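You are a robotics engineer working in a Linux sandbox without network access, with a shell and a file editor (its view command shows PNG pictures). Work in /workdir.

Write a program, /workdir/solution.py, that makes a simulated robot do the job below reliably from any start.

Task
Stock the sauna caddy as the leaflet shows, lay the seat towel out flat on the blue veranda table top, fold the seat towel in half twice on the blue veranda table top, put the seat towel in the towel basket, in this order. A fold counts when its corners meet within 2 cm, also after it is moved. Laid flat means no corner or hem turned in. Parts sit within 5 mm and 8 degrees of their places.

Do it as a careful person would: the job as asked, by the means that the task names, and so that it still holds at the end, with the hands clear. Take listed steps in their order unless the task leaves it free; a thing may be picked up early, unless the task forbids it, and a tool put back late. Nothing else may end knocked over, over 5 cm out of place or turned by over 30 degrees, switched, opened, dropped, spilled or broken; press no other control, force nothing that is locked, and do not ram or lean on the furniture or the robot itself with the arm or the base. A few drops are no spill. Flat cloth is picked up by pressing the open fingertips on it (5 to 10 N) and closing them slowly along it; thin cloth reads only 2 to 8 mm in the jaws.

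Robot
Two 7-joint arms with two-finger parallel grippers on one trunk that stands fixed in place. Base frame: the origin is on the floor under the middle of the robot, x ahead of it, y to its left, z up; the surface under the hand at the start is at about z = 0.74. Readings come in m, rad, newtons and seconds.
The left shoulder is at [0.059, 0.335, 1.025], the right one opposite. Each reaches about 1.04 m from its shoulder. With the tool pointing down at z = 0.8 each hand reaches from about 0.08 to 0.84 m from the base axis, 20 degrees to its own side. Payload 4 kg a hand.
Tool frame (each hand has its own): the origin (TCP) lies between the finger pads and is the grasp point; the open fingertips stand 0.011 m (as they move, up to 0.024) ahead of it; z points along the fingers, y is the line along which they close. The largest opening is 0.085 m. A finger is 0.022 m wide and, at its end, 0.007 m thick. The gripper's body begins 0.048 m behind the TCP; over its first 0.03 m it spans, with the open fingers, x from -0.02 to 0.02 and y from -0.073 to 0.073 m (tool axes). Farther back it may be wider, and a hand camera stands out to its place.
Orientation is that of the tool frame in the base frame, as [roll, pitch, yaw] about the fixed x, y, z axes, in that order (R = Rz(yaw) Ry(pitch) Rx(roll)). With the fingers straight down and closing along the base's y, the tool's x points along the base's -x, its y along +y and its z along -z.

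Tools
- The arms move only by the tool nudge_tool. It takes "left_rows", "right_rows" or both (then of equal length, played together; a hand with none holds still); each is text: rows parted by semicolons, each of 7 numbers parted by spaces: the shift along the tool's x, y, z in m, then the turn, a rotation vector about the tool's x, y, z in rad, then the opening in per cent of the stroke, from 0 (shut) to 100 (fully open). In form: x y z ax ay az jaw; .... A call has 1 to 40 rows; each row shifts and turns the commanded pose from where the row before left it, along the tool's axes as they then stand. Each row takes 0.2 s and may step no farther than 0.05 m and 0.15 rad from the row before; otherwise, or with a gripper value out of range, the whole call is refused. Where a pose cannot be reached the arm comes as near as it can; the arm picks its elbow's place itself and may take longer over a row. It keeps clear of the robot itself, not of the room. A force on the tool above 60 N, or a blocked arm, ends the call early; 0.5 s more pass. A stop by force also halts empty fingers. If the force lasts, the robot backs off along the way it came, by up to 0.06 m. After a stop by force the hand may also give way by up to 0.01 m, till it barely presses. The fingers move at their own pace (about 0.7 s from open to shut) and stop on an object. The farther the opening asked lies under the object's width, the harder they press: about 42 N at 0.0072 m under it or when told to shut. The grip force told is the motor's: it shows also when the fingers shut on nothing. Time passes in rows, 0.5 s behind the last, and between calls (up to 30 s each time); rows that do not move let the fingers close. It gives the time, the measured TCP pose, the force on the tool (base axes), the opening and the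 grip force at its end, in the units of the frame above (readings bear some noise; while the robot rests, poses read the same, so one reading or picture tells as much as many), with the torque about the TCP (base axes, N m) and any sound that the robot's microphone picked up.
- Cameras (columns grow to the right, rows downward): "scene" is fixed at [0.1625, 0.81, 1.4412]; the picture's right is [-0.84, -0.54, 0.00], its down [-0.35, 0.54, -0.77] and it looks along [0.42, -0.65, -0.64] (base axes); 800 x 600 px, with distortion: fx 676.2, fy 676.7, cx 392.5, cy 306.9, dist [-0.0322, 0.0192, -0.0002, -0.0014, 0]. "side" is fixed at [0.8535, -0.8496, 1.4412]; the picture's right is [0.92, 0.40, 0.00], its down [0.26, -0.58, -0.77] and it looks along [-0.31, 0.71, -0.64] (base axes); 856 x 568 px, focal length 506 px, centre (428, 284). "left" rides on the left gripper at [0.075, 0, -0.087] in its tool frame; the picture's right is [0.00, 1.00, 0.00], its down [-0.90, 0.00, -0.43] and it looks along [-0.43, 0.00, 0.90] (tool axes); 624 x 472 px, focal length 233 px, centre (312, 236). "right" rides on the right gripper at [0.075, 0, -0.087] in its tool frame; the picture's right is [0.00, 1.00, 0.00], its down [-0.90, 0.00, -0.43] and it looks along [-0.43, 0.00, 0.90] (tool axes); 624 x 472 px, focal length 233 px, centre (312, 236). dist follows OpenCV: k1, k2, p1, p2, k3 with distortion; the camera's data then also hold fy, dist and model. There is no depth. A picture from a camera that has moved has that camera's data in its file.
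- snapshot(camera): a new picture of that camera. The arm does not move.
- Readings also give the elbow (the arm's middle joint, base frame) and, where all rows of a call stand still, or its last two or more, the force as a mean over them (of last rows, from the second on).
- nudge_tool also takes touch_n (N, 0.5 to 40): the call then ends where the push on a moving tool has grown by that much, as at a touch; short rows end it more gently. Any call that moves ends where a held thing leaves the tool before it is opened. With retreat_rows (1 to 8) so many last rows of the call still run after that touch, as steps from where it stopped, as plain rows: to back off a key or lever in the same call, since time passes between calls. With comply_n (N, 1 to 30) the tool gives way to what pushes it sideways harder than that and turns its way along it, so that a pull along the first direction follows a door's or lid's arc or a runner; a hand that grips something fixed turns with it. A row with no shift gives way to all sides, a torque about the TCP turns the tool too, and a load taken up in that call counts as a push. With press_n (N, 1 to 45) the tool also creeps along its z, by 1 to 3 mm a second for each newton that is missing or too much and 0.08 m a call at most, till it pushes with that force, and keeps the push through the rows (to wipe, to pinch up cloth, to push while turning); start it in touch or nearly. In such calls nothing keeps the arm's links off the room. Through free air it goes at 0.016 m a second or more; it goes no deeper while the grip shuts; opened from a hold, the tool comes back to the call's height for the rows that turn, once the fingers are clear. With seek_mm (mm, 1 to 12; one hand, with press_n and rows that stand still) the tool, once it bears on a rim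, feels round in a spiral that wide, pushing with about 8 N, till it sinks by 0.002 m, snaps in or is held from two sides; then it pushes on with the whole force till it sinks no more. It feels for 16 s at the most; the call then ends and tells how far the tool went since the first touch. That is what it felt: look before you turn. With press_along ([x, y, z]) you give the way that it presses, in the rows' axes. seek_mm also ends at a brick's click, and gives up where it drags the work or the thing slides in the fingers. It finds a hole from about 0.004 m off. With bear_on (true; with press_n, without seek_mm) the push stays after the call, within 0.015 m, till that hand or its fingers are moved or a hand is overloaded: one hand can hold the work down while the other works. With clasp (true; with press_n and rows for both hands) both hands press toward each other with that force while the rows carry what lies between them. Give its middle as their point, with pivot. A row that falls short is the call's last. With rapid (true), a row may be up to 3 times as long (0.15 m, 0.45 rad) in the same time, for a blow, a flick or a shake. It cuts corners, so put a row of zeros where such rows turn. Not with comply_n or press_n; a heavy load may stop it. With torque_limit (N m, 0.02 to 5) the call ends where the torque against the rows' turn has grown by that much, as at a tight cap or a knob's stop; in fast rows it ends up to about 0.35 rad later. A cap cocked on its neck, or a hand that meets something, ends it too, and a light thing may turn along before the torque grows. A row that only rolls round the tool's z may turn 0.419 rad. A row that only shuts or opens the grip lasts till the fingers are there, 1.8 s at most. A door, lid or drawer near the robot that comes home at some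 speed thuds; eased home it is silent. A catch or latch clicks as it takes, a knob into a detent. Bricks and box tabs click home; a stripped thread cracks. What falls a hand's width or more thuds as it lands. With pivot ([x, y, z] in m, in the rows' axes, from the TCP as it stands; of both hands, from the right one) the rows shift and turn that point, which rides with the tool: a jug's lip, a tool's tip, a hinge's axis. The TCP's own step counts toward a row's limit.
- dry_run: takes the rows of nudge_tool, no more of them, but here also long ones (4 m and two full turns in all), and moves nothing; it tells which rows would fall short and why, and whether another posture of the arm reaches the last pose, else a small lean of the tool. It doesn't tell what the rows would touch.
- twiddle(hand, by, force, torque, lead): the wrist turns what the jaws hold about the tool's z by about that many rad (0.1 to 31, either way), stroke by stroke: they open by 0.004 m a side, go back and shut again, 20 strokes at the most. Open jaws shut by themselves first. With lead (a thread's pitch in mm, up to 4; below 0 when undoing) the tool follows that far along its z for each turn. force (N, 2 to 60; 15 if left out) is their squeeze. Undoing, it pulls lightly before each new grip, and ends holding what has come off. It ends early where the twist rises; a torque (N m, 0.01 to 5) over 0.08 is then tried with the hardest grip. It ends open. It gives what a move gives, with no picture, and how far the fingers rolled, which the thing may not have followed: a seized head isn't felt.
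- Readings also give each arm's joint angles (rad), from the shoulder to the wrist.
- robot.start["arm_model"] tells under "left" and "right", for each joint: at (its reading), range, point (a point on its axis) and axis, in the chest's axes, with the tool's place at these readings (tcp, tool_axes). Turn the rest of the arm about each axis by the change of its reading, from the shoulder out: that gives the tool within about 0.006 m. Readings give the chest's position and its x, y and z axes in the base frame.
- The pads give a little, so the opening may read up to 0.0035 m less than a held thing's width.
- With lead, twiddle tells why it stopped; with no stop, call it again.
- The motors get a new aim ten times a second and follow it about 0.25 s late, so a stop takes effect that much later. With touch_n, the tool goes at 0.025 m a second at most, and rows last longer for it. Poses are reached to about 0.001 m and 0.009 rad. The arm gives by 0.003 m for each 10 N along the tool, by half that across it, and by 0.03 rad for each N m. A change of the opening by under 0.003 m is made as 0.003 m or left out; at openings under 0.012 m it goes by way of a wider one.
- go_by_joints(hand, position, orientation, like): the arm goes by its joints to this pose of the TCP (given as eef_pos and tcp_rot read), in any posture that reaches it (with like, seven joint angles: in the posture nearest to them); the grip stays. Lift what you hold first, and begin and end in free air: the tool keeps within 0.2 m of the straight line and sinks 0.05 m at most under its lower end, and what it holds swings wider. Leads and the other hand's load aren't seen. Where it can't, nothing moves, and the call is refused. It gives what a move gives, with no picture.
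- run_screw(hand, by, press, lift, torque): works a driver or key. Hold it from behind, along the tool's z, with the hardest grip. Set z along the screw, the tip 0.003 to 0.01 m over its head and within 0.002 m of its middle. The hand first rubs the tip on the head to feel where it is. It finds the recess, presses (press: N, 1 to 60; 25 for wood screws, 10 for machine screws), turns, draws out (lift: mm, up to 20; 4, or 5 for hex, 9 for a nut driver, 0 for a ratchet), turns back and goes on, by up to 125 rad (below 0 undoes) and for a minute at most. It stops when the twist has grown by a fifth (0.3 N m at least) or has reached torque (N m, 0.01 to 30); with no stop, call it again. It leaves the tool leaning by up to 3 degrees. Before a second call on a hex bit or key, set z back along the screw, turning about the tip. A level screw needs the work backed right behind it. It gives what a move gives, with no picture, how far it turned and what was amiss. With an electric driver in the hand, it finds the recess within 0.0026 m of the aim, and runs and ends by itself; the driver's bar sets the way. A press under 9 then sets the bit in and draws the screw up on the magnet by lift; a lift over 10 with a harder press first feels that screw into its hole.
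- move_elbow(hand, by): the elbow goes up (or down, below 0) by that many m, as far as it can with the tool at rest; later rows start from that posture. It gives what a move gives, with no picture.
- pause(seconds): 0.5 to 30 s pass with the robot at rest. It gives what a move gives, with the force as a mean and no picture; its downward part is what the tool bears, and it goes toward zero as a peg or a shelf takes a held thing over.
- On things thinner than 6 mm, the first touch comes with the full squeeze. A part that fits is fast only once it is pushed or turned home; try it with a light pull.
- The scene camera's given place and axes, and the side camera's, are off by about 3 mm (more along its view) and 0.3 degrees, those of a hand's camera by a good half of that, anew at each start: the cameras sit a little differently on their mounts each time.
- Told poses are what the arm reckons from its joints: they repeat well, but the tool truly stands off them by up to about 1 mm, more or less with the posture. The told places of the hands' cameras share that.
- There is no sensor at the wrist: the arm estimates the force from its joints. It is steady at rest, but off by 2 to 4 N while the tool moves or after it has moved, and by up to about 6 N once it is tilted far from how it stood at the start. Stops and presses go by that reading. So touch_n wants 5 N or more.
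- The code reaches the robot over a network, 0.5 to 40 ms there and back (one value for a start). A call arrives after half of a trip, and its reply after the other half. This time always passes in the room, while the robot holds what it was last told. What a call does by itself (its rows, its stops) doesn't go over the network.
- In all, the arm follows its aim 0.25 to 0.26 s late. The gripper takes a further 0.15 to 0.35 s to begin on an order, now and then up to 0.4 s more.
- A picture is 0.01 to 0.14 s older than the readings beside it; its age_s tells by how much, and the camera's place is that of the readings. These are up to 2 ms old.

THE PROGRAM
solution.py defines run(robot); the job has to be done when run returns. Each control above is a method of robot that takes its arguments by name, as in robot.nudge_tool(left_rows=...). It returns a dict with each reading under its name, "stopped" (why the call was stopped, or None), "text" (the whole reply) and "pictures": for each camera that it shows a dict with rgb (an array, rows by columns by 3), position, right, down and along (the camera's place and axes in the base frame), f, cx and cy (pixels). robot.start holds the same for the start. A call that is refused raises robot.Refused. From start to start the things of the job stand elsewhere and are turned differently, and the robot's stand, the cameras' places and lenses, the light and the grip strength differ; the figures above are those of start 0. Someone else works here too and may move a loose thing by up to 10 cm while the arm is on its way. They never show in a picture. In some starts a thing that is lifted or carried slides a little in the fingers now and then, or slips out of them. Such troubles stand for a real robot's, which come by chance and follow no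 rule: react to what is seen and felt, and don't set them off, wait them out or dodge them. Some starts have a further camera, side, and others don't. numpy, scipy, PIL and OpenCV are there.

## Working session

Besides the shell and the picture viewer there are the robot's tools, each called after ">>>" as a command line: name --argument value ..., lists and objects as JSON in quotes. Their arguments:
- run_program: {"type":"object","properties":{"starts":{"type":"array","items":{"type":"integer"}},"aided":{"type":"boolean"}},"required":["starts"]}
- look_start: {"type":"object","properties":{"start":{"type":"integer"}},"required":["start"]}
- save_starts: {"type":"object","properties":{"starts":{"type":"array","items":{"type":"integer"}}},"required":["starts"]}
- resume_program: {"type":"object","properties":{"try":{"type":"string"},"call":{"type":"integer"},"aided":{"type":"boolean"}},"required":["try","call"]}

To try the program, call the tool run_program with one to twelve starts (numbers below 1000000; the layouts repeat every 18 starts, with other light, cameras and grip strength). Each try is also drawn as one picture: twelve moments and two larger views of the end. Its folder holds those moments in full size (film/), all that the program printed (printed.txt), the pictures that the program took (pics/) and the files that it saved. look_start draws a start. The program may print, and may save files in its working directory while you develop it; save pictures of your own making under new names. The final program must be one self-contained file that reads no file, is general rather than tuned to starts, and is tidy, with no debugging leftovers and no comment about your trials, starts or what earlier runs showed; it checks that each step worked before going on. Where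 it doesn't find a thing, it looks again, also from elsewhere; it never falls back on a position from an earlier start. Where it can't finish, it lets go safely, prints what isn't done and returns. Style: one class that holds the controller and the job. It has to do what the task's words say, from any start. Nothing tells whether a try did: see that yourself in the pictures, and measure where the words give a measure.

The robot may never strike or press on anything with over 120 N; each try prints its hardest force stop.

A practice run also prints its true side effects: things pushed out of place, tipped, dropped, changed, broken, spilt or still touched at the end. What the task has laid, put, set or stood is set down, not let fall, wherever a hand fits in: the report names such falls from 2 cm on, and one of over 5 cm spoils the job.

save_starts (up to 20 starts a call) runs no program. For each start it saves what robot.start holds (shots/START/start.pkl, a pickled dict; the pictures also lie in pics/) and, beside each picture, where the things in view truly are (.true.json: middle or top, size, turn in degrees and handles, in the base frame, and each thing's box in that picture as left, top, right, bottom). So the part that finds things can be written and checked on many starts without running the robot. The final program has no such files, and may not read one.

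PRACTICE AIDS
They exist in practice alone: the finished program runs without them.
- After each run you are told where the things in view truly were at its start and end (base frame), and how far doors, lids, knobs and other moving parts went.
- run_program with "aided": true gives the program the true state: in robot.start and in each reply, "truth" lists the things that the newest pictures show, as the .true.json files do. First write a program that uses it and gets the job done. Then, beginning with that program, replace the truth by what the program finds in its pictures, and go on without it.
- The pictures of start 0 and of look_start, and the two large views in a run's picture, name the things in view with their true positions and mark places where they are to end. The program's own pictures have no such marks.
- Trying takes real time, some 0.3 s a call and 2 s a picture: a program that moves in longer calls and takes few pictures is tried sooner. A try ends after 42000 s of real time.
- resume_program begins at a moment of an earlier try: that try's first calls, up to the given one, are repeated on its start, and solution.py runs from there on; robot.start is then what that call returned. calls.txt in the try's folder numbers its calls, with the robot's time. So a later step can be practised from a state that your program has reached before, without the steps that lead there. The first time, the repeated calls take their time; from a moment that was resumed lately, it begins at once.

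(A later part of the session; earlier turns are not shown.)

View /workdir/v/a.png

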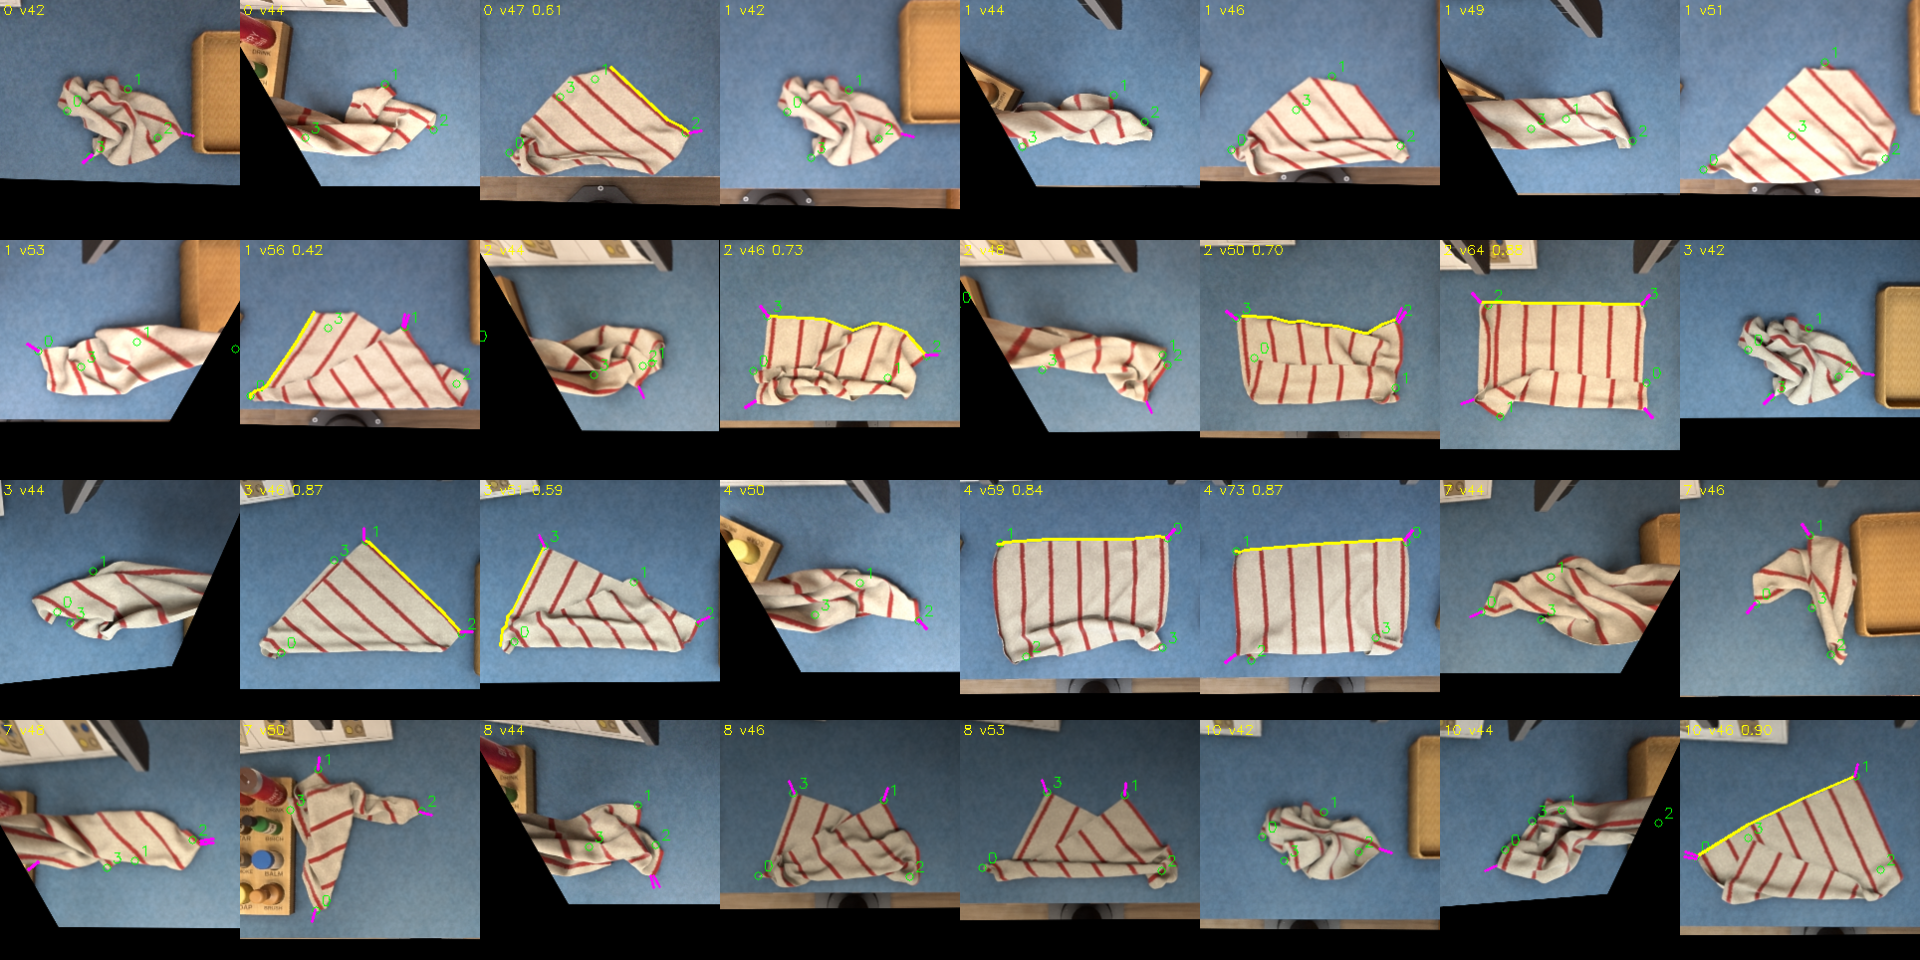

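```bash
cd /workdir/dev; wc -l core.py tw3.py devjob.py fake.py; sed -n 1,330p core.py
```

```text
 1234 core.py
   54 tw3.py
   52 devjob.py
   25 fake.py
 1365 total
"""Stock the sauna caddy, then spread the seat towel, fold it twice and put it in its basket."""
from collections import namedtuple

import cv2
import numpy as np
from scipy.optimize import least_squares
from scipy.spatial.transform import Rotation

TABLE = 0.74
STROKE = 0.085
UP = np.array([0.0, 0.0, 1.0])
SIDE = {"left": 1.0, "right": -1.0}
OTHER = {"left": "right", "right": "left"}
SHOULDER = {"left": np.array([0.06, 0.335, 1.025]), "right": np.array([0.06, -0.335, 1.025])}
POSTURE = [-0.2, 0.35, -0.5, 1.45, 0.2, 1.4, 2.4]

# A hand's pose. At yaw 0 the fingers close along y and the camera is on the robot's side;
# pitch leans the fingers away from the camera, roll leans them to the left.
Pose = namedtuple("Pose", "x y z yaw pitch roll gap", defaults=(0.0, 0.0, STROKE))

# Where both hands hold the towel: their middle, the fingertips' height over the table, the direction
# from the right hand to the left one, and their distance.
Hold = namedtuple("Hold", "x y lift angle span")

# A round part: its outline as (radius, height) from the foot up, the colour of each stretch of the
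# outline and of the top, the height of the fingertips on it, and its hole in the caddy's axes.
Part = namedtuple("Part", "name outline colours tips hole")
CAN = ((0.024, 0), (0.0265, 0.004), (0.0265, 0.083), (0.024, 0.092))
BOTTLE = ((0.017, 0), (0.017, 0.033), (0.017, 0.055), (0.017, 0.063), (0.0105, 0.074), (0.0115, 0.077), (0.0115, 0.09))
POT = ((0.0205, 0), (0.0205, 0.04), (0.021, 0.041), (0.021, 0.052))
SOAP = ((0.022, 0), (0.023, 0.002), (0.023, 0.034), (0.0215, 0.036))
BRUSH = ((0.0225, 0), (0.0225, 0.015), (0.024, 0.017), (0.024, 0.03), (0.011, 0.037), (0.011, 0.052),
         (0.0155, 0.054), (0.0155, 0.062), (0.012, 0.066))
PARTS = (  # in the leaflet's order
    Part("first can", CAN, (None, "red", None, "metal"), 0.05, (-0.035, 0.12)),
    Part("second can", CAN, (None, "red", None, "metal"), 0.05, (0.035, 0.12)),
    Part("green bottle", BOTTLE, ("green", None, "green", "green", None, "black", "black"), 0.036, (0.035, 0.043)),
    Part("brown bottle", BOTTLE, ("brown", None, "brown", "brown", None, "black", "black"), 0.036, (-0.035, 0.043)),
    Part("balm pot", POT, ("white", None, "blue", "blue"), 0.026, (0.035, -0.034)),
    Part("grey bottle", BOTTLE, ("grey", None, "grey", "grey", None, "black", "black"), 0.036, (-0.035, -0.034)),
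    Part("soap", SOAP, (None, "yellow", None, "yellow"), 0.0215, (-0.035, -0.111)),
    Part("brush", BRUSH, (None,) + ("wood",) * 8, 0.0215, (0.035, -0.111)),
)
CADDY_SIZE = (0.144, 0.32)
CADDY_TOP = TABLE + 0.022
CADDY_FLOOR = TABLE + 0.008
HOLE_PLAY = 0.0015
TALLEST = TABLE + 0.1
LEAFLET = (0.181, 0.42, 0.265)  # depth, width and height of the leaning sheet
BASKET = (0.275, 0.225, 0.04)
TABLE_DEPTH = 0.69
TOWEL = (0.43, 0.33)
STRIPE_PITCH = 0.068
CELL = 0.0015  # the grain of the towel's maps
SQUARE = np.array([(-0.5, -0.5), (0.5, -0.5), (0.5, 0.5), (-0.5, 0.5)])

# Cloth as seen from above: its outline (counter-clockwise) and area, a map of its red stripes with the
# place of that map's first cell, and whether the picture's border cuts it.
Cloth = namedtuple("Cloth", "outline area origin red cut")

# A hem as a polyline with the cloth on its left, the length of cloth that hangs from it, and how whole it looks.
Hem = namedtuple("Hem", "line drop merit")

# Colours as the middle and the spread of log(red / green), log(blue / green) and log(brightness).
COLOURS = {
    "table": ((-0.42, 0.26, -0.7), (0.14, 0.09, 0.6)), "black": ((0.06, -0.03, -1.45), (0.14, 0.12, 0.4)),
    "blue": ((-0.42, 0.41, -0.22), (0.15, 0.09, 0.25)), "brown": ((0.37, -0.28, -1.2), (0.14, 0.2, 0.4)),
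    "green": ((-0.53, -0.42, -1.1), (0.16, 0.18, 0.45)), "grey": ((-0.02, 0.03, -0.8), (0.09, 0.08, 0.35)),
    "metal": ((0.32, -0.3, -0.55), (0.18, 0.24, 0.35)), "red": ((1.1, 0.27, -0.7), (0.35, 0.16, 0.4)),
    "white": ((0.02, -0.03, -0.45), (0.08, 0.08, 0.45)), "wood": ((0.33, -0.5, -0.3), (0.08, 0.11, 0.4)),
    "yellow": ((0.07, -0.52, -0.2), (0.09, 0.2, 0.3)),
}


def spin(angle):
    """The matrix that turns plane vectors by an angle."""
    c, s = np.cos(angle), np.sin(angle)
    return np.array([[c, -s], [s, c]])


def heading(angle):
    return np.stack([np.cos(angle), np.sin(angle)], -1)


def bearing(vector):
    return np.arctan2(vector[1], vector[0])


def wrap(angle):
    return (angle + np.pi) % (2 * np.pi) - np.pi


def unit(vectors):
    return vectors / np.maximum(np.linalg.norm(vectors, axis=-1, keepdims=True), 1e-12)


def raised(points, z):
    """Plane points as space points at a height."""
    points = np.asarray(points, float)
    return np.concatenate([points, np.broadcast_to(z, points.shape[:-1])[..., None]], -1)


def tool_axes(pose):
    return Rotation.from_euler("ZYX", [pose.yaw, -pose.pitch, pose.roll]).as_matrix() * [-1, 1, -1]


def tip_reach(gap):
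    """How far the fingertips stand ahead of the grasp point."""
    return np.sqrt(0.057 ** 2 - (max(gap, 0.0) / 2 - 0.005) ** 2) - 0.0325


def hand_boxes(gap):
    """The hand as boxes (low corner, high corner) in the tool's axes; the first six are the fingers."""
    tip, half = tip_reach(gap), max(gap, 0.0) / 2
    finger = [((-0.011, half, tip - 0.042), (0.011, half + 0.015, tip)),
              ((-0.02, half + 0.004, tip - 0.062), (0.02, half + 0.034, tip - 0.04)),
              ((-0.02, 0.0, -0.1), (0.02, 0.058 + half / 3, -0.048))]
    mirrored = [((a[0], -b[1], a[2]), (b[0], -a[1], b[2])) for a, b in finger]
    body = [((-0.058, -0.025, -0.12), (0.0, 0.025, -0.079)), ((-0.04, -0.04, -0.2), (0.04, 0.04, -0.098)),
            ((0.066, -0.016, -0.115), (0.102, 0.016, -0.079)), ((0.0, -0.047, -0.175), (0.082, 0.047, -0.132))]
    return np.array(finger + mirrored + body)


def box_points(boxes, spacing):
    """Points that fill boxes, corners included."""
    clouds = []
    for low, high in boxes:
        ticks = [np.linspace(a, b, 2 + int((b - a) / spacing)) for a, b in zip(low, high)]
        clouds.append(np.stack(np.meshgrid(*ticks), -1).reshape(-1, 3))
    return np.vstack(clouds)


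def radius(part):
    return max(r for r, _ in part.outline)


def height(part):
    return part.outline[-1][1]


def project(view, points):
    """Pixels (column, row) of space points."""
    local = (points - view["origin"]) @ view["axes"].T
    return view["centre"] + view["f"] * local[..., :2] / np.maximum(local[..., 2:], 1e-3)


def on_plane(view, pixels, z):
    """Where the sight lines through pixels meet a level plane."""
    rays = raised((np.asarray(pixels, float) - view["centre"]) / view["f"], 1.0) @ view["axes"]
    return (view["origin"] + rays * (z - view["origin"][2]) / rays[..., 2:])[..., :2]


def sample(image, pixels):
    """An image's values at pixels; zero outside it."""
    flat = np.ascontiguousarray(pixels, np.float32).reshape(-1, 2)
    rows = -(-len(flat) // 1024)
    grid = np.resize(flat, (rows, 1024, 2))
    values = cv2.remap(image, grid, None, cv2.INTER_LINEAR, borderMode=cv2.BORDER_CONSTANT)
    return values.reshape(rows * 1024, -1)[:len(flat)].reshape(pixels.shape[:-1] + image.shape[2:])


def plane_grid(low, high, cell):
    """Plane points whose first index runs along x and whose second along y."""
    return np.stack(np.meshgrid(np.arange(low[0], high[0], cell), np.arange(low[1], high[1], cell), indexing="ij"), -1)


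def remounted(view, mount):
    """The view with its camera shifted and turned on its mount."""
    told_origin, told_axes = view["told"]
    return dict(view, origin=told_origin + mount[:3] @ told_axes,
                axes=Rotation.from_rotvec(mount[3:]).as_matrix() @ told_axes)


def image_normals(view, points, tangents):
    """Pixels of points on an edge, and the edge's normals in the picture."""
    pixels = project(view, points)
    along = unit(project(view, points + 1e-4 * tangents) - pixels)
    return pixels, along[:, ::-1] * [-1, 1]


def caddy_edges():
    """Points on the edges of the caddy's top, and tangents that have the wood on their left."""
    points, tangents = [], []
    corners = np.array([(-1, -1), (1, -1), (1, 1), (-1, 1)]) * CADDY_SIZE / 2
    for a, b in zip(corners, np.roll(corners, -1, 0)):
        shares = np.linspace(0.04, 0.96, int(np.linalg.norm(b - a) / 0.008))[:, None]
        points.append(a + shares * (b - a))
        tangents.append(unit(b - a) + 0 * shares)
    angles = np.linspace(0, 2 * np.pi, 24, endpoint=False)
    for part in PARTS:
        points.append(part.hole + (radius(part) + HOLE_PLAY) * heading(angles))
        tangents.append(heading(angles - np.pi / 2))
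    return np.vstack(points), np.vstack(tangents)


def placed(frame, points):
    """Points given in the axes of a frame (x, y, yaw), in the base frame."""
    return frame[:2] + np.asarray(points) @ spin(frame[2]).T


def within(frame, points):
    """Points of the base frame in the axes of a frame."""
    return (np.asarray(points) - frame[:2]) @ spin(frame[2])


def part_contour(part, foot, axis, eye):
    """The edges of a part that show from an eye point: points and tangents."""
    r, h = np.array(part.outline).T
    toward = eye - foot
    across = toward - axis * (toward @ axis)
    u = unit(across + 1e-9 * np.cross(axis, [0.3, 0.5, 0.8]))
    v = np.cross(axis, u)
    points, tangents = [], []
    angles = np.linspace(0, 2 * np.pi, 40, endpoint=False)[:, None]
    ring, round_ring = np.cos(angles) * u + np.sin(angles) * v, np.cos(angles) * v - np.sin(angles) * u
    slopes = np.arctan2(np.diff(r), np.diff(h))
    for i in range(len(r)):
        if i in (0, len(r) - 1) or slopes[i - 1] - slopes[i] > 0.2:
            points.append(foot + h[i] * axis + r[i] * ring)
            tangents.append(round_ring)
    for i in np.flatnonzero((np.abs(slopes) < 0.05) & (np.diff(h) > 0.005)):
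        if np.linalg.norm(across) > r[i]:
            graze = np.arccos(r[i] / np.linalg.norm(across))
            levels = np.arange(h[i] + 0.002, h[i + 1], 0.004)[:, None]
            for angle in (graze, -graze):
                points.append(foot + levels * axis + r[i] * (np.cos(angle) * u + np.sin(angle) * v))
                tangents.append(axis + 0 * levels)
    points, tangents = np.vstack(points), np.vstack(tangents)
    sight = points[:, None] - foot + np.linspace(0.001, 0.1, 50)[:, None] * unit(eye - points)[:, None]
    level = sight @ axis
    spread = np.linalg.norm(sight - level[..., None] * axis, axis=-1)
    shown = ~np.any(spread < np.interp(level, h, r, left=0, right=0) - 0.0004, axis=1)
    return points[shown], tangents[shown]


def likeness(view, colour):
    """How much each pixel looks like a colour rather than like the table or anything else (0 to 1)."""
    def density(name):
        middle, spread = np.float32(COLOURS[name])
        return np.exp(-0.5 * np.sum(((view["tint"] - middle) / spread) ** 2, axis=-1))

    if colour not in view:
        view[colour] = density(colour) / (density(colour) + (colour != "table") * density("table") + 0.05)
    return view[colour]


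def part_skin(part):
    """Spots on a part: colour, radius, angle from the viewer's side, height, outward and upward normal."""
    spots = [(part.colours[-1], 0.65 * part.outline[-1][0], angle, height(part), 0.0, 1.0) for angle in range(6)]
    for (r0, h0), (r1, h1), colour in zip(part.outline, part.outline[1:], part.colours):
        length = np.hypot(r1 - r0, h1 - h0)
        for share in ((0.5,) if length < 0.02 else (0.2, 0.5, 0.8)) if colour else ():
            spots += [(colour, r0 + share * (r1 - r0), angle, h0 + share * (h1 - h0), (h1 - h0) / length, (r0 - r1) / length)
                      for angle in (-0.8, 0.0, 0.8)]
    return spots


def colour_match(views, part, feet):
    """How well the pictures show a part's colours where it would stand on each of the feet (0 to 1)."""
    total, weights = 0.0, 0.0
    for view in views:
        toward = view["origin"] - feet
        azimuth, toward = np.arctan2(toward[..., 1], toward[..., 0]), unit(toward)
        for colour, r, angle, h, outward, upward in part_skin(part):
            out = heading(azimuth + angle)
            pixels = project(view, feet + raised(r * out, h))
            facing = np.maximum(np.sum(raised(outward * out, upward) * toward, axis=-1) - 0.15, 0)
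            weight = facing * sample(view["free"], pixels) * (0.3 if colour in ("black", "metal") else 1.0)
            weight = weight * (sample(view["rgb"], pixels).min(-1) < 0.8)  # glare tells nothing
            total, weights = total + weight * sample(likeness(view, colour), pixels), weights + weight
    return (total + 0.3) / (weights + 1.0)


def ring_match(views, part, grid, cell):
    """How well the pictures show a part's top and widest rim as circles round each point of a grid."""
    total, weights = 0.0, 0.0
    for r, h in {part.outline[-1], max(part.outline)}:
        patch = plane_grid((-20 * cell,) * 2, (20.5 * cell,) * 2, cell)
        ring = np.exp(-0.5 * ((np.linalg.norm(patch, axis=-1) - r) / (0.6 * cell)) ** 2)
        ring, double = np.float32(ring / ring.sum()), np.float32(2 * np.arctan2(patch[..., 1], patch[..., 0]))
        for view in views:
            pixels = project(view, raised(grid, TABLE + h))
            gx, gy = np.gradient(sample(view["soft"], pixels), axis=(0, 1))
            free = sample(view["free"], pixels)
            scale = free / (np.sum(gx * gx + gy * gy, axis=-1) + 0.03 ** 2)
            total = total + (cv2.filter2D(scale * np.sum(gx * gx - gy * gy, axis=-1), -1, ring * np.cos(double))
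                             + cv2.filter2D(scale * np.sum(2 * gx * gy, axis=-1), -1, ring * np.sin(double)))
            weights = weights + cv2.filter2D(free, -1, ring)
    return total / (weights + 1.0)


def peaks(image, count, spacing):
    """Indices of an image's highest local maxima."""
    image = np.float32(image)
    found = np.argwhere(image == cv2.dilate(image, np.ones((2 * spacing + 1,) * 2, np.uint8)))
    return tuple(found[np.argsort(-image[tuple(found.T)])[:count]].T)


def edge_support(view, points, tangents, shifts):
    """How much of an outline, moved by each of the shifts, lies on the picture's edges, and how much is in view."""
    _, normals = image_normals(view, points, tangents)
    pixels = project(view, points + shifts[:, None])
    gx, gy = sample(view["gx"], pixels), sample(view["gy"], pixels)
    across = np.linalg.norm(gx * normals[:, :1] + gy * normals[:, 1:], axis=-1)
    along = np.linalg.norm(gx * normals[:, 1:] - gy * normals[:, :1], axis=-1)
    strength = np.maximum(across - along, 0)
    free = sample(view["free"], pixels)
    return np.mean(free * strength / (strength + 0.04), axis=1), free.mean(1)


def locate_part(views, part, foot, span):
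    """Lay an upright part's outline on the pictures' edges, up to a span from a foot. Returns foot and support."""
    for reach, cell in ((span, max(span / 12, 0.001)), (max(span / 10, 0.001), 0.00025)):
        shifts = raised(plane_grid((-reach, -reach), (reach + cell / 2,) * 2, cell).reshape(-1, 2), 0.0)
        on_edges, in_view = np.sum([edge_support(view, *part_contour(part, foot, UP, view["origin"]), shifts)
                                    for view in views], axis=0)
        support = on_edges / np.maximum(in_view, 0.4 * len(views))
        foot = foot + shifts[np.argmax(support)]
    return foot, support.max()


def rim(corners, count):
    """Points along a flat outline's sides, away from its corners, and directions that lead inward."""
    points, inward = [], []
    for a, b, c in zip(corners, np.roll(corners, -1, 0), np.roll(corners, -2, 0)):
        shares = np.linspace(0.12, 0.88, count)[:, None]
        points.append(a + shares * (b - a))
        inward.append(unit(c - b) + 0 * shares)
    return np.vstack(points), np.vstack(inward)
```

```bash
cd /workdir/dev; sed -n 330,640p core.py
```

```text
def fit_outline(views, shade, corners, low, high):
    """The frame (x, y, yaw) between two bounds in which a light rectangle stands out best, and how well."""
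    points, inward = rim(np.array(corners), 6)
    images = [shade(view["soft"]) for view in views]
    for cell in (0.012, 0.004, 0.0015):
        shifts = raised(plane_grid(low, high, cell).reshape(-1, 1, 2), 0.0)
        best = (-1.0, None)
        for yaw in np.arange(low[2], high[2], 5 * cell):
            turn = Rotation.from_rotvec(yaw * UP).as_matrix()
            total, weights = 0.0, 0.0
            for view, image in zip(views, images):
                inner, outer = (project(view, shifts + (points + way * (cell + 0.001) * inward) @ turn.T) for way in (1, -1))
                free = sample(view["free"], inner) * sample(view["free"], outer)
                total = total + np.sum(free * np.tanh(10 * (sample(image, inner) - sample(image, outer))), axis=1)
                weights = weights + free.sum(1)
            merit = total / (weights + 3.0 * len(views))
            if merit.max() > best[0]:
                best = merit.max(), np.r_[shifts[np.argmax(merit), 0, :2], yaw]
        low, high = (best[1] + way * cell * np.array([1.2, 1.2, 6]) for way in (-1, 1))
    return best[1], best[0]


def find_leaflet(views):
    depth, width, top = LEAFLET
    corners = [(0, -width / 2, TABLE), (depth, -width / 2, TABLE + top), (depth, width / 2, TABLE + top), (0, width / 2, TABLE)]
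    return fit_outline(views, lambda soft: soft.min(-1), corners, (0.5, -0.1, -0.4), (0.95, 0.7, 0.4))


def find_basket(views, low=(0.3, -0.65, -0.8), high=(0.8, -0.1, 0.8)):
    corners = np.array([(-0.5, -0.5, 1), (0.5, -0.5, 1), (0.5, 0.5, 1), (-0.5, 0.5, 1)]) * BASKET + TABLE * UP
    return fit_outline(views, lambda soft: soft[..., 0] - 0.5 * soft[..., 2], corners, low, high)


def warmth(view, grid):
    """For the points of a grid on the table: log(red / blue), log(red / green), and whether they are in view."""
    pixels = project(view, raised(grid, TABLE + 0.003))
    red, green, blue = np.moveaxis(np.log(sample(view["rgb"], pixels) + 0.02), -1, 0)
    return cv2.GaussianBlur(red - blue, (0, 0), 0.8), red - green, sample(view["free"], pixels) > 0.5


def table_front(view):
    """The x of the table's front edge, or None if too little of it shows."""
    grid = plane_grid((0.1, -0.4), (0.7, 0.4), 0.003)
    warm, _, shown = warmth(view, grid)
    blue = cv2.morphologyEx(np.uint8(shown & (warm < np.percentile(warm[shown], 8) + 0.3)), cv2.MORPH_OPEN, np.ones((9, 9)))
    first = blue.argmax(0)
    edge = grid[first[(first > 3) & shown[first - 3, np.arange(len(first))]], 0, 0]
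    return np.percentile(edge, 30) if len(edge) > 40 else None


def map_cloth(view, grid, clear):
    """The largest thing that lies on the clear part of the blue table, or None."""
    warm, redness, shown = warmth(view, grid)
    clear = clear & shown
    table = np.percentile(warm[clear], 20) if clear.any() else 0.0
    other = clear & (warm > table + 0.35)
    if other.sum() < 3000:
        return None
    mask = np.uint8(clear & (warm > 0.4 * table + 0.6 * np.median(warm[other])))
    mask = cv2.morphologyEx(cv2.morphologyEx(mask, cv2.MORPH_CLOSE, np.ones((3, 3))), cv2.MORPH_OPEN, np.ones((2, 2)))
    contour = max(cv2.findContours(mask, cv2.RETR_EXTERNAL, cv2.CHAIN_APPROX_NONE)[0], key=cv2.contourArea)
    mask = cv2.drawContours(np.zeros_like(mask), [contour], 0, 1, cv2.FILLED)
    cut = np.any(cv2.dilate(mask, np.ones((7, 7))) & ~shown)
    return Cloth(grid[0, 0] + contour[:, 0, ::-1] * CELL, mask.sum() * CELL ** 2, grid[0, 0],
                 np.float32(mask * (redness > np.median(redness[other]) + 0.35)), cut)


def spaced(outline, step):
    """A closed outline's points at equal steps."""
    closed = np.vstack([outline, outline[:1]])
    way = np.r_[0, np.cumsum(np.linalg.norm(np.diff(closed, axis=0), axis=1))]
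    ticks = np.arange(0, way[-1], step)
    return np.stack([np.interp(ticks, way, column) for column in closed.T], -1)


def vertices(outline, play):
    """The corners of the polygon that follows an outline within some play."""
    return cv2.approxPolyDP(np.float32(outline), play, True)[:, 0].astype(float)


def leftward(vector):
    return unit(vector)[..., ::-1] * [-1, 1]


def red_along(cloth, line, depths):
    """For points along a polyline with the cloth on its left: whether red lies at any of some depths inside."""
    length = np.linalg.norm(np.diff(line, axis=0), axis=1).sum()
    probes = spaced(line, 0.002)[:int(length / 0.002) + 1, None] + np.array(depths)[:, None] * leftward(line[-1] - line[0])
    return sample(cloth.red, ((probes - cloth.origin) / CELL)[..., ::-1]).max(1) > 0.5


def leg(cloth, point, reach):
    """The way from a point of the outline to the one that lies a reach farther along it (or back, below 0)."""
    onward = np.roll(cloth.outline, -np.linalg.norm(cloth.outline - point, axis=1).argmin(), 0)[::int(np.sign(reach))]
    return onward[np.argmax(np.linalg.norm(onward - point, axis=1) > abs(reach))] - point


def bluntness(cloth, point, reaches):
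    """How far the outline is from a square corner with straight legs at a point (rad)."""
    ahead, behind = (np.array([bearing(leg(cloth, point, way * reach)) for reach in reaches]) for way in (1, -1))
    return np.abs(wrap(behind[:, None] - ahead - np.pi / 2)).max()


def find_hems(cloth):
    """Stretches of the outline that look like hems; the stripes run along the short hems and across the long ones."""
    corners = vertices(cloth.outline, 0.003)
    blunt = np.array([min(bluntness(cloth, corner, (0.025, 0.06)), 1.0) for corner in corners])
    hems = []
    for first in range(len(corners)):
        for count in range(2, min(len(corners), 10) + 1):
            chosen = (first + np.arange(count)) % len(corners)
            line = corners[chosen]
            chord = np.linalg.norm(line[-1] - line[0])
            if not 0.235 < chord < TOWEL[0] + 0.025 or np.any(unit(np.diff(line, axis=0)) @ unit(line[-1] - line[0]) < 0.7):
                continue
            flaws = 0.15 * blunt[chosen[[0, -1]]].sum() + 2 * np.abs((line - line[0]) @ leftward(line[-1] - line[0])).max()
            lined = red_along(cloth, line, np.arange(0.001, 0.022, 0.002)).mean()
            crossings = 0.002 * np.diff(np.flatnonzero(np.diff(np.int8(red_along(cloth, line, (0.012, 0.014)))) > 0))
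            if lined > 0.8 and chord < TOWEL[1] + 0.025:
                hems.append(Hem(line, TOWEL[0], chord / TOWEL[1] - flaws - (1 - lined)))
            elif chord > 0.8 * TOWEL[0] and np.sum(np.abs(crossings - STRIPE_PITCH) < 0.007) >= 4:
                hems.append(Hem(line, TOWEL[1], chord / TOWEL[0] - flaws))
    return hems


def find_corners(cloth):
    """Places where the outline shows one of the towel's own corners, and the way from each into the cloth."""
    found = []
    for point in vertices(cloth.outline, 0.003):
        ahead, behind = leg(cloth, point, 0.035), leg(cloth, point, -0.035)
        lined = [red_along(cloth, point + np.array(line), np.arange(0.001, 0.022, 0.002)).mean()
                 for line in ((0.15 * ahead, ahead), (behind, 0.15 * behind))]
        if bluntness(cloth, point, (0.018, 0.035)) < 0.45 and max(lined) > 0.85 and min(lined) < 0.7:
            found.append((point, unit(unit(ahead) + unit(behind))))
    return found


def find_tip(cloth, direction):
    """The outline's farthest point in a direction, and the way from there into the cloth."""
    tip = cloth.outline[np.argmax(cloth.outline @ direction)]
    ahead, behind = bearing(leg(cloth, tip, 0.035)), bearing(leg(cloth, tip, -0.035))
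    return tip, heading(ahead + (behind - ahead) % (2 * np.pi) / 2)


def fit_sheet(cloth):
    """The four corners of straight sides laid along the outline, and how far the outline strays from them."""
    points = spaced(cloth.outline, 0.003)
    corners = cv2.boxPoints(cv2.minAreaRect(np.float32(points))).astype(float)
    for _ in range(3):
        normals = leftward(np.roll(corners, -1, 0) - corners)
        nearest = np.abs(np.sum((points[:, None] - corners) * normals, axis=-1)).argmin(1)
        if np.bincount(nearest, minlength=4).min() < 5:
            break
        lines = np.array([cv2.fitLine(np.float32(1000 * points[nearest == side]), cv2.DIST_L1, 0, 0.01, 0.01)[:, 0]
                          for side in range(4)])
        normals = leftward(lines[:, :2])
        levels = np.sum(normals * lines[:, 2:], axis=1) / 1000
        corners = np.array([np.linalg.lstsq(normals[[side - 1, side]], levels[[side - 1, side]], rcond=None)[0]
                            for side in range(4)])
    strays = np.linalg.norm(spaced(corners, 0.002)[:, None] - points, axis=-1)
    return corners, max(strays.min(0).max(), strays.min(1).max())


class SaunaJob:
    """The controller of both arms and the job that they do."""

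    def __init__(self, robot):
        self.robot = robot
        self.state = robot.start
        self.mount = {hand: np.zeros(6) for hand in SIDE}
        self.goal = {hand: Pose(0, 0, 0, 0.0) for hand in SIDE}
        for hand in SIDE:
            self.resync(hand)
        self.caddy = None
        self.leaflet = None
        self.basket = None
        self.front = None
        self.site = None
        self.hold = None
        self.twist = {}
        self.last_held = np.zeros(2)
        self.loose = {}
        self.stocked = []

    # ---- arms ----

    def tool(self, hand):
        """The measured place and axes of a tool."""
        return (np.array(self.state[hand + "_eef_pos"]),
                Rotation.from_euler("xyz", self.state[hand + "_tcp_rot"]).as_matrix())

    def width(self, hand):
        return self.state[hand + "_gripper_width"]

    def resync(self, hand):
        """Take the measured pose as the hand's goal."""
        place, axes = self.tool(hand)
        yaw, pitch, roll = Rotation.from_matrix(axes * [-1, 1, -1]).as_euler("ZYX")
        old = self.goal[hand]
        self.goal[hand] = Pose(*place, old.yaw + wrap(yaw - old.yaw), -pitch, roll, old.gap)

    def move(self, paths, pace=0.045, rest=0, **options):
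        """Lead each hand of `paths` through its list of poses. Returns whether they arrived."""
        rows = {hand: [] for hand in paths}
        at = {hand: self.tool(hand) for hand in paths}
        for leg in zip(*paths.values()):
            ends = dict(zip(paths, leg))
            count = max(int(np.ceil(max(np.linalg.norm(end[:3] - at[hand][0]) / pace,
                                        np.linalg.norm(np.subtract(end, self.goal[hand])[3:6]) / 0.12, 1)))
                        for hand, end in ends.items())
            for hand, end in ends.items():
                begin = np.array(self.goal[hand])
                begin[:3] = at[hand][0]
                for share in np.arange(1, count + 1) / count:
                    pose = Pose(*(begin + share * (end - begin)))
                    place, axes = at[hand]
                    at[hand] = np.array(pose[:3]), tool_axes(pose)
                    step = np.r_[(at[hand][0] - place) @ axes, Rotation.from_matrix(axes.T @ at[hand][1]).as_rotvec()]
                    rows[hand].append((step, end.gap))
                self.goal[hand] = end
        for hand in paths:
            rows[hand] += [(np.zeros(6), self.goal[hand].gap)] * rest
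        for first in range(0, len(rows[hand]), 40):
            texts = {hand + "_rows": "; ".join(" ".join(f"{v:.5f}" for v in step) + f" {100 * np.clip(gap / STROKE, 0, 1):.1f}"
                                               for step, gap in rows[hand][first:first + 40]) for hand in paths}
            self.state = self.robot.nudge_tool(**texts, **options)
            if self.state["stopped"] or "out of reach" in self.state["text"]:
                break
        arrived = not self.state["stopped"]
        for hand in paths:
            place, axes = self.tool(hand)
            miss = np.linalg.norm(place - at[hand][0])
            if self.state["stopped"] or miss > 0.01 or Rotation.from_matrix(axes.T @ at[hand][1]).magnitude() > 0.025:
                self.resync(hand)
            arrived = arrived and miss < 0.015
        return arrived

    def go(self, hand, *poses, **options):
        return self.move({hand: poses}, **options)

    def rise(self, hand, z):
        if self.goal[hand].z < z:
            self.go(hand, self.goal[hand]._replace(z=z))

    def set_gap(self, hand, gap, rest=1):
        """Move only the fingers."""
        self.goal[hand] = self.goal[hand]._replace(gap=gap)
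        row = f"0 0 0 0 0 0 {100 * np.clip(gap / STROKE, 0, 1):.1f}"
        self.state = self.robot.nudge_tool(**{hand + "_rows": "; ".join([row] * (1 + rest))})

    def wrist_yaw(self, hand, place, yaw):
        """The turn equal to yaw that the wrist can reach at a place, and how far it is from the wrist's ends."""
        azimuth = bearing(np.subtract(place[:2], SHOULDER[hand][:2]))
        wound = (SIDE[hand] * (yaw - azimuth) + 0.3) % (2 * np.pi) - 0.3
        return azimuth + SIDE[hand] * wound, min(wound - 0.12, 5.45 - wound)

    def spare_reach(self, hand, pose):
        """How far a pose lies inside what the arm's length and the wrist's bend allow."""
        along = tool_axes(pose)[:, 2]
        wrist = pose[:3] - 0.31 * along - SHOULDER[hand]
        span = np.linalg.norm(wrist)
        slant = np.arccos(np.clip((span ** 2 + 0.314 ** 2 - 0.421 ** 2) / (2 * span * 0.314), -1, 1))
        return min(0.728 - span, 0.2 * (1.95 + slant - np.arccos(wrist @ along / span)))

    def park_pose(self, hand):
        return Pose(0.4, 0.3 * SIDE[hand], 1.12, 0.2 * SIDE[hand], gap=self.goal[hand].gap)

    def home(self, hand):
        """Go to the parking place in the usual posture."""
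        pose = self.park_pose(hand)
        self.rise(hand, 1.05)
        self.state = self.robot.go_by_joints(hand=hand, position=list(pose[:3]), like=POSTURE,
                                             orientation=Rotation.from_matrix(tool_axes(pose)).as_euler("xyz").tolist())
        self.goal[hand] = pose
        self.resync(hand)

    # ---- pictures ----

    def look(self, hand):
        """A picture from a hand's camera, with its gradients and a mask of what the fingers leave free."""
        picture = self.robot.snapshot(camera=hand)["pictures"][hand]
        return self.make_view(hand, picture, self.tool(hand), self.width(hand))

    def make_view(self, hand, picture, tool, gap):
        rgb = np.asarray(picture["rgb"], np.float32) / 255
        told = np.array(picture["position"]), np.array([picture[key] for key in ("right", "down", "along")])
        view = remounted(dict(hand=hand, rgb=rgb, told=told, f=picture["f"], tool=tool,
                              centre=np.array([picture["cx"], picture["cy"]]) - 0.5), self.mount[hand])
        soft = view["soft"] = cv2.GaussianBlur(np.sqrt(rgb), (0, 0), 0.7)
        view["gx"], view["gy"] = (cv2.Sobel(soft, cv2.CV_32F, *order) / 8 for order in ((1, 0), (0, 1)))
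        logs = np.log(soft ** 2 + 0.02)
        view["tint"] = np.dstack([logs[..., 0] - logs[..., 1], logs[..., 2] - logs[..., 1], logs.max(-1)])
        free = np.ones(rgb.shape[:2], np.float32)
        for box in hand_boxes(gap)[:6]:
            corners = project(view, tool[0] + box_points([box], 1.0) @ tool[1].T)
            cv2.fillConvexPoly(free, cv2.convexHull(corners.astype(np.int32)), 0)
        view["free"] = cv2.erode(free, np.ones((9, 9), np.uint8), borderType=cv2.BORDER_CONSTANT, borderValue=0)
        return view

    # ---- the caddy ----

    def spot_caddy(self, view):
        """The caddy's frame by a match of its light top and dark holes, and how good the match is."""
        cell = 0.004
        grid = plane_grid(view["origin"][:2] - 0.6, view["origin"][:2] + 0.6, cell)
        pixels = project(view, raised(grid, CADDY_TOP))
        red = np.sqrt(cv2.GaussianBlur(view["rgb"][..., 0], (0, 0), 1.0))
        free = sample(view["free"], pixels)
        image = free * sample(red, pixels) + (1 - free) * 0.6
```

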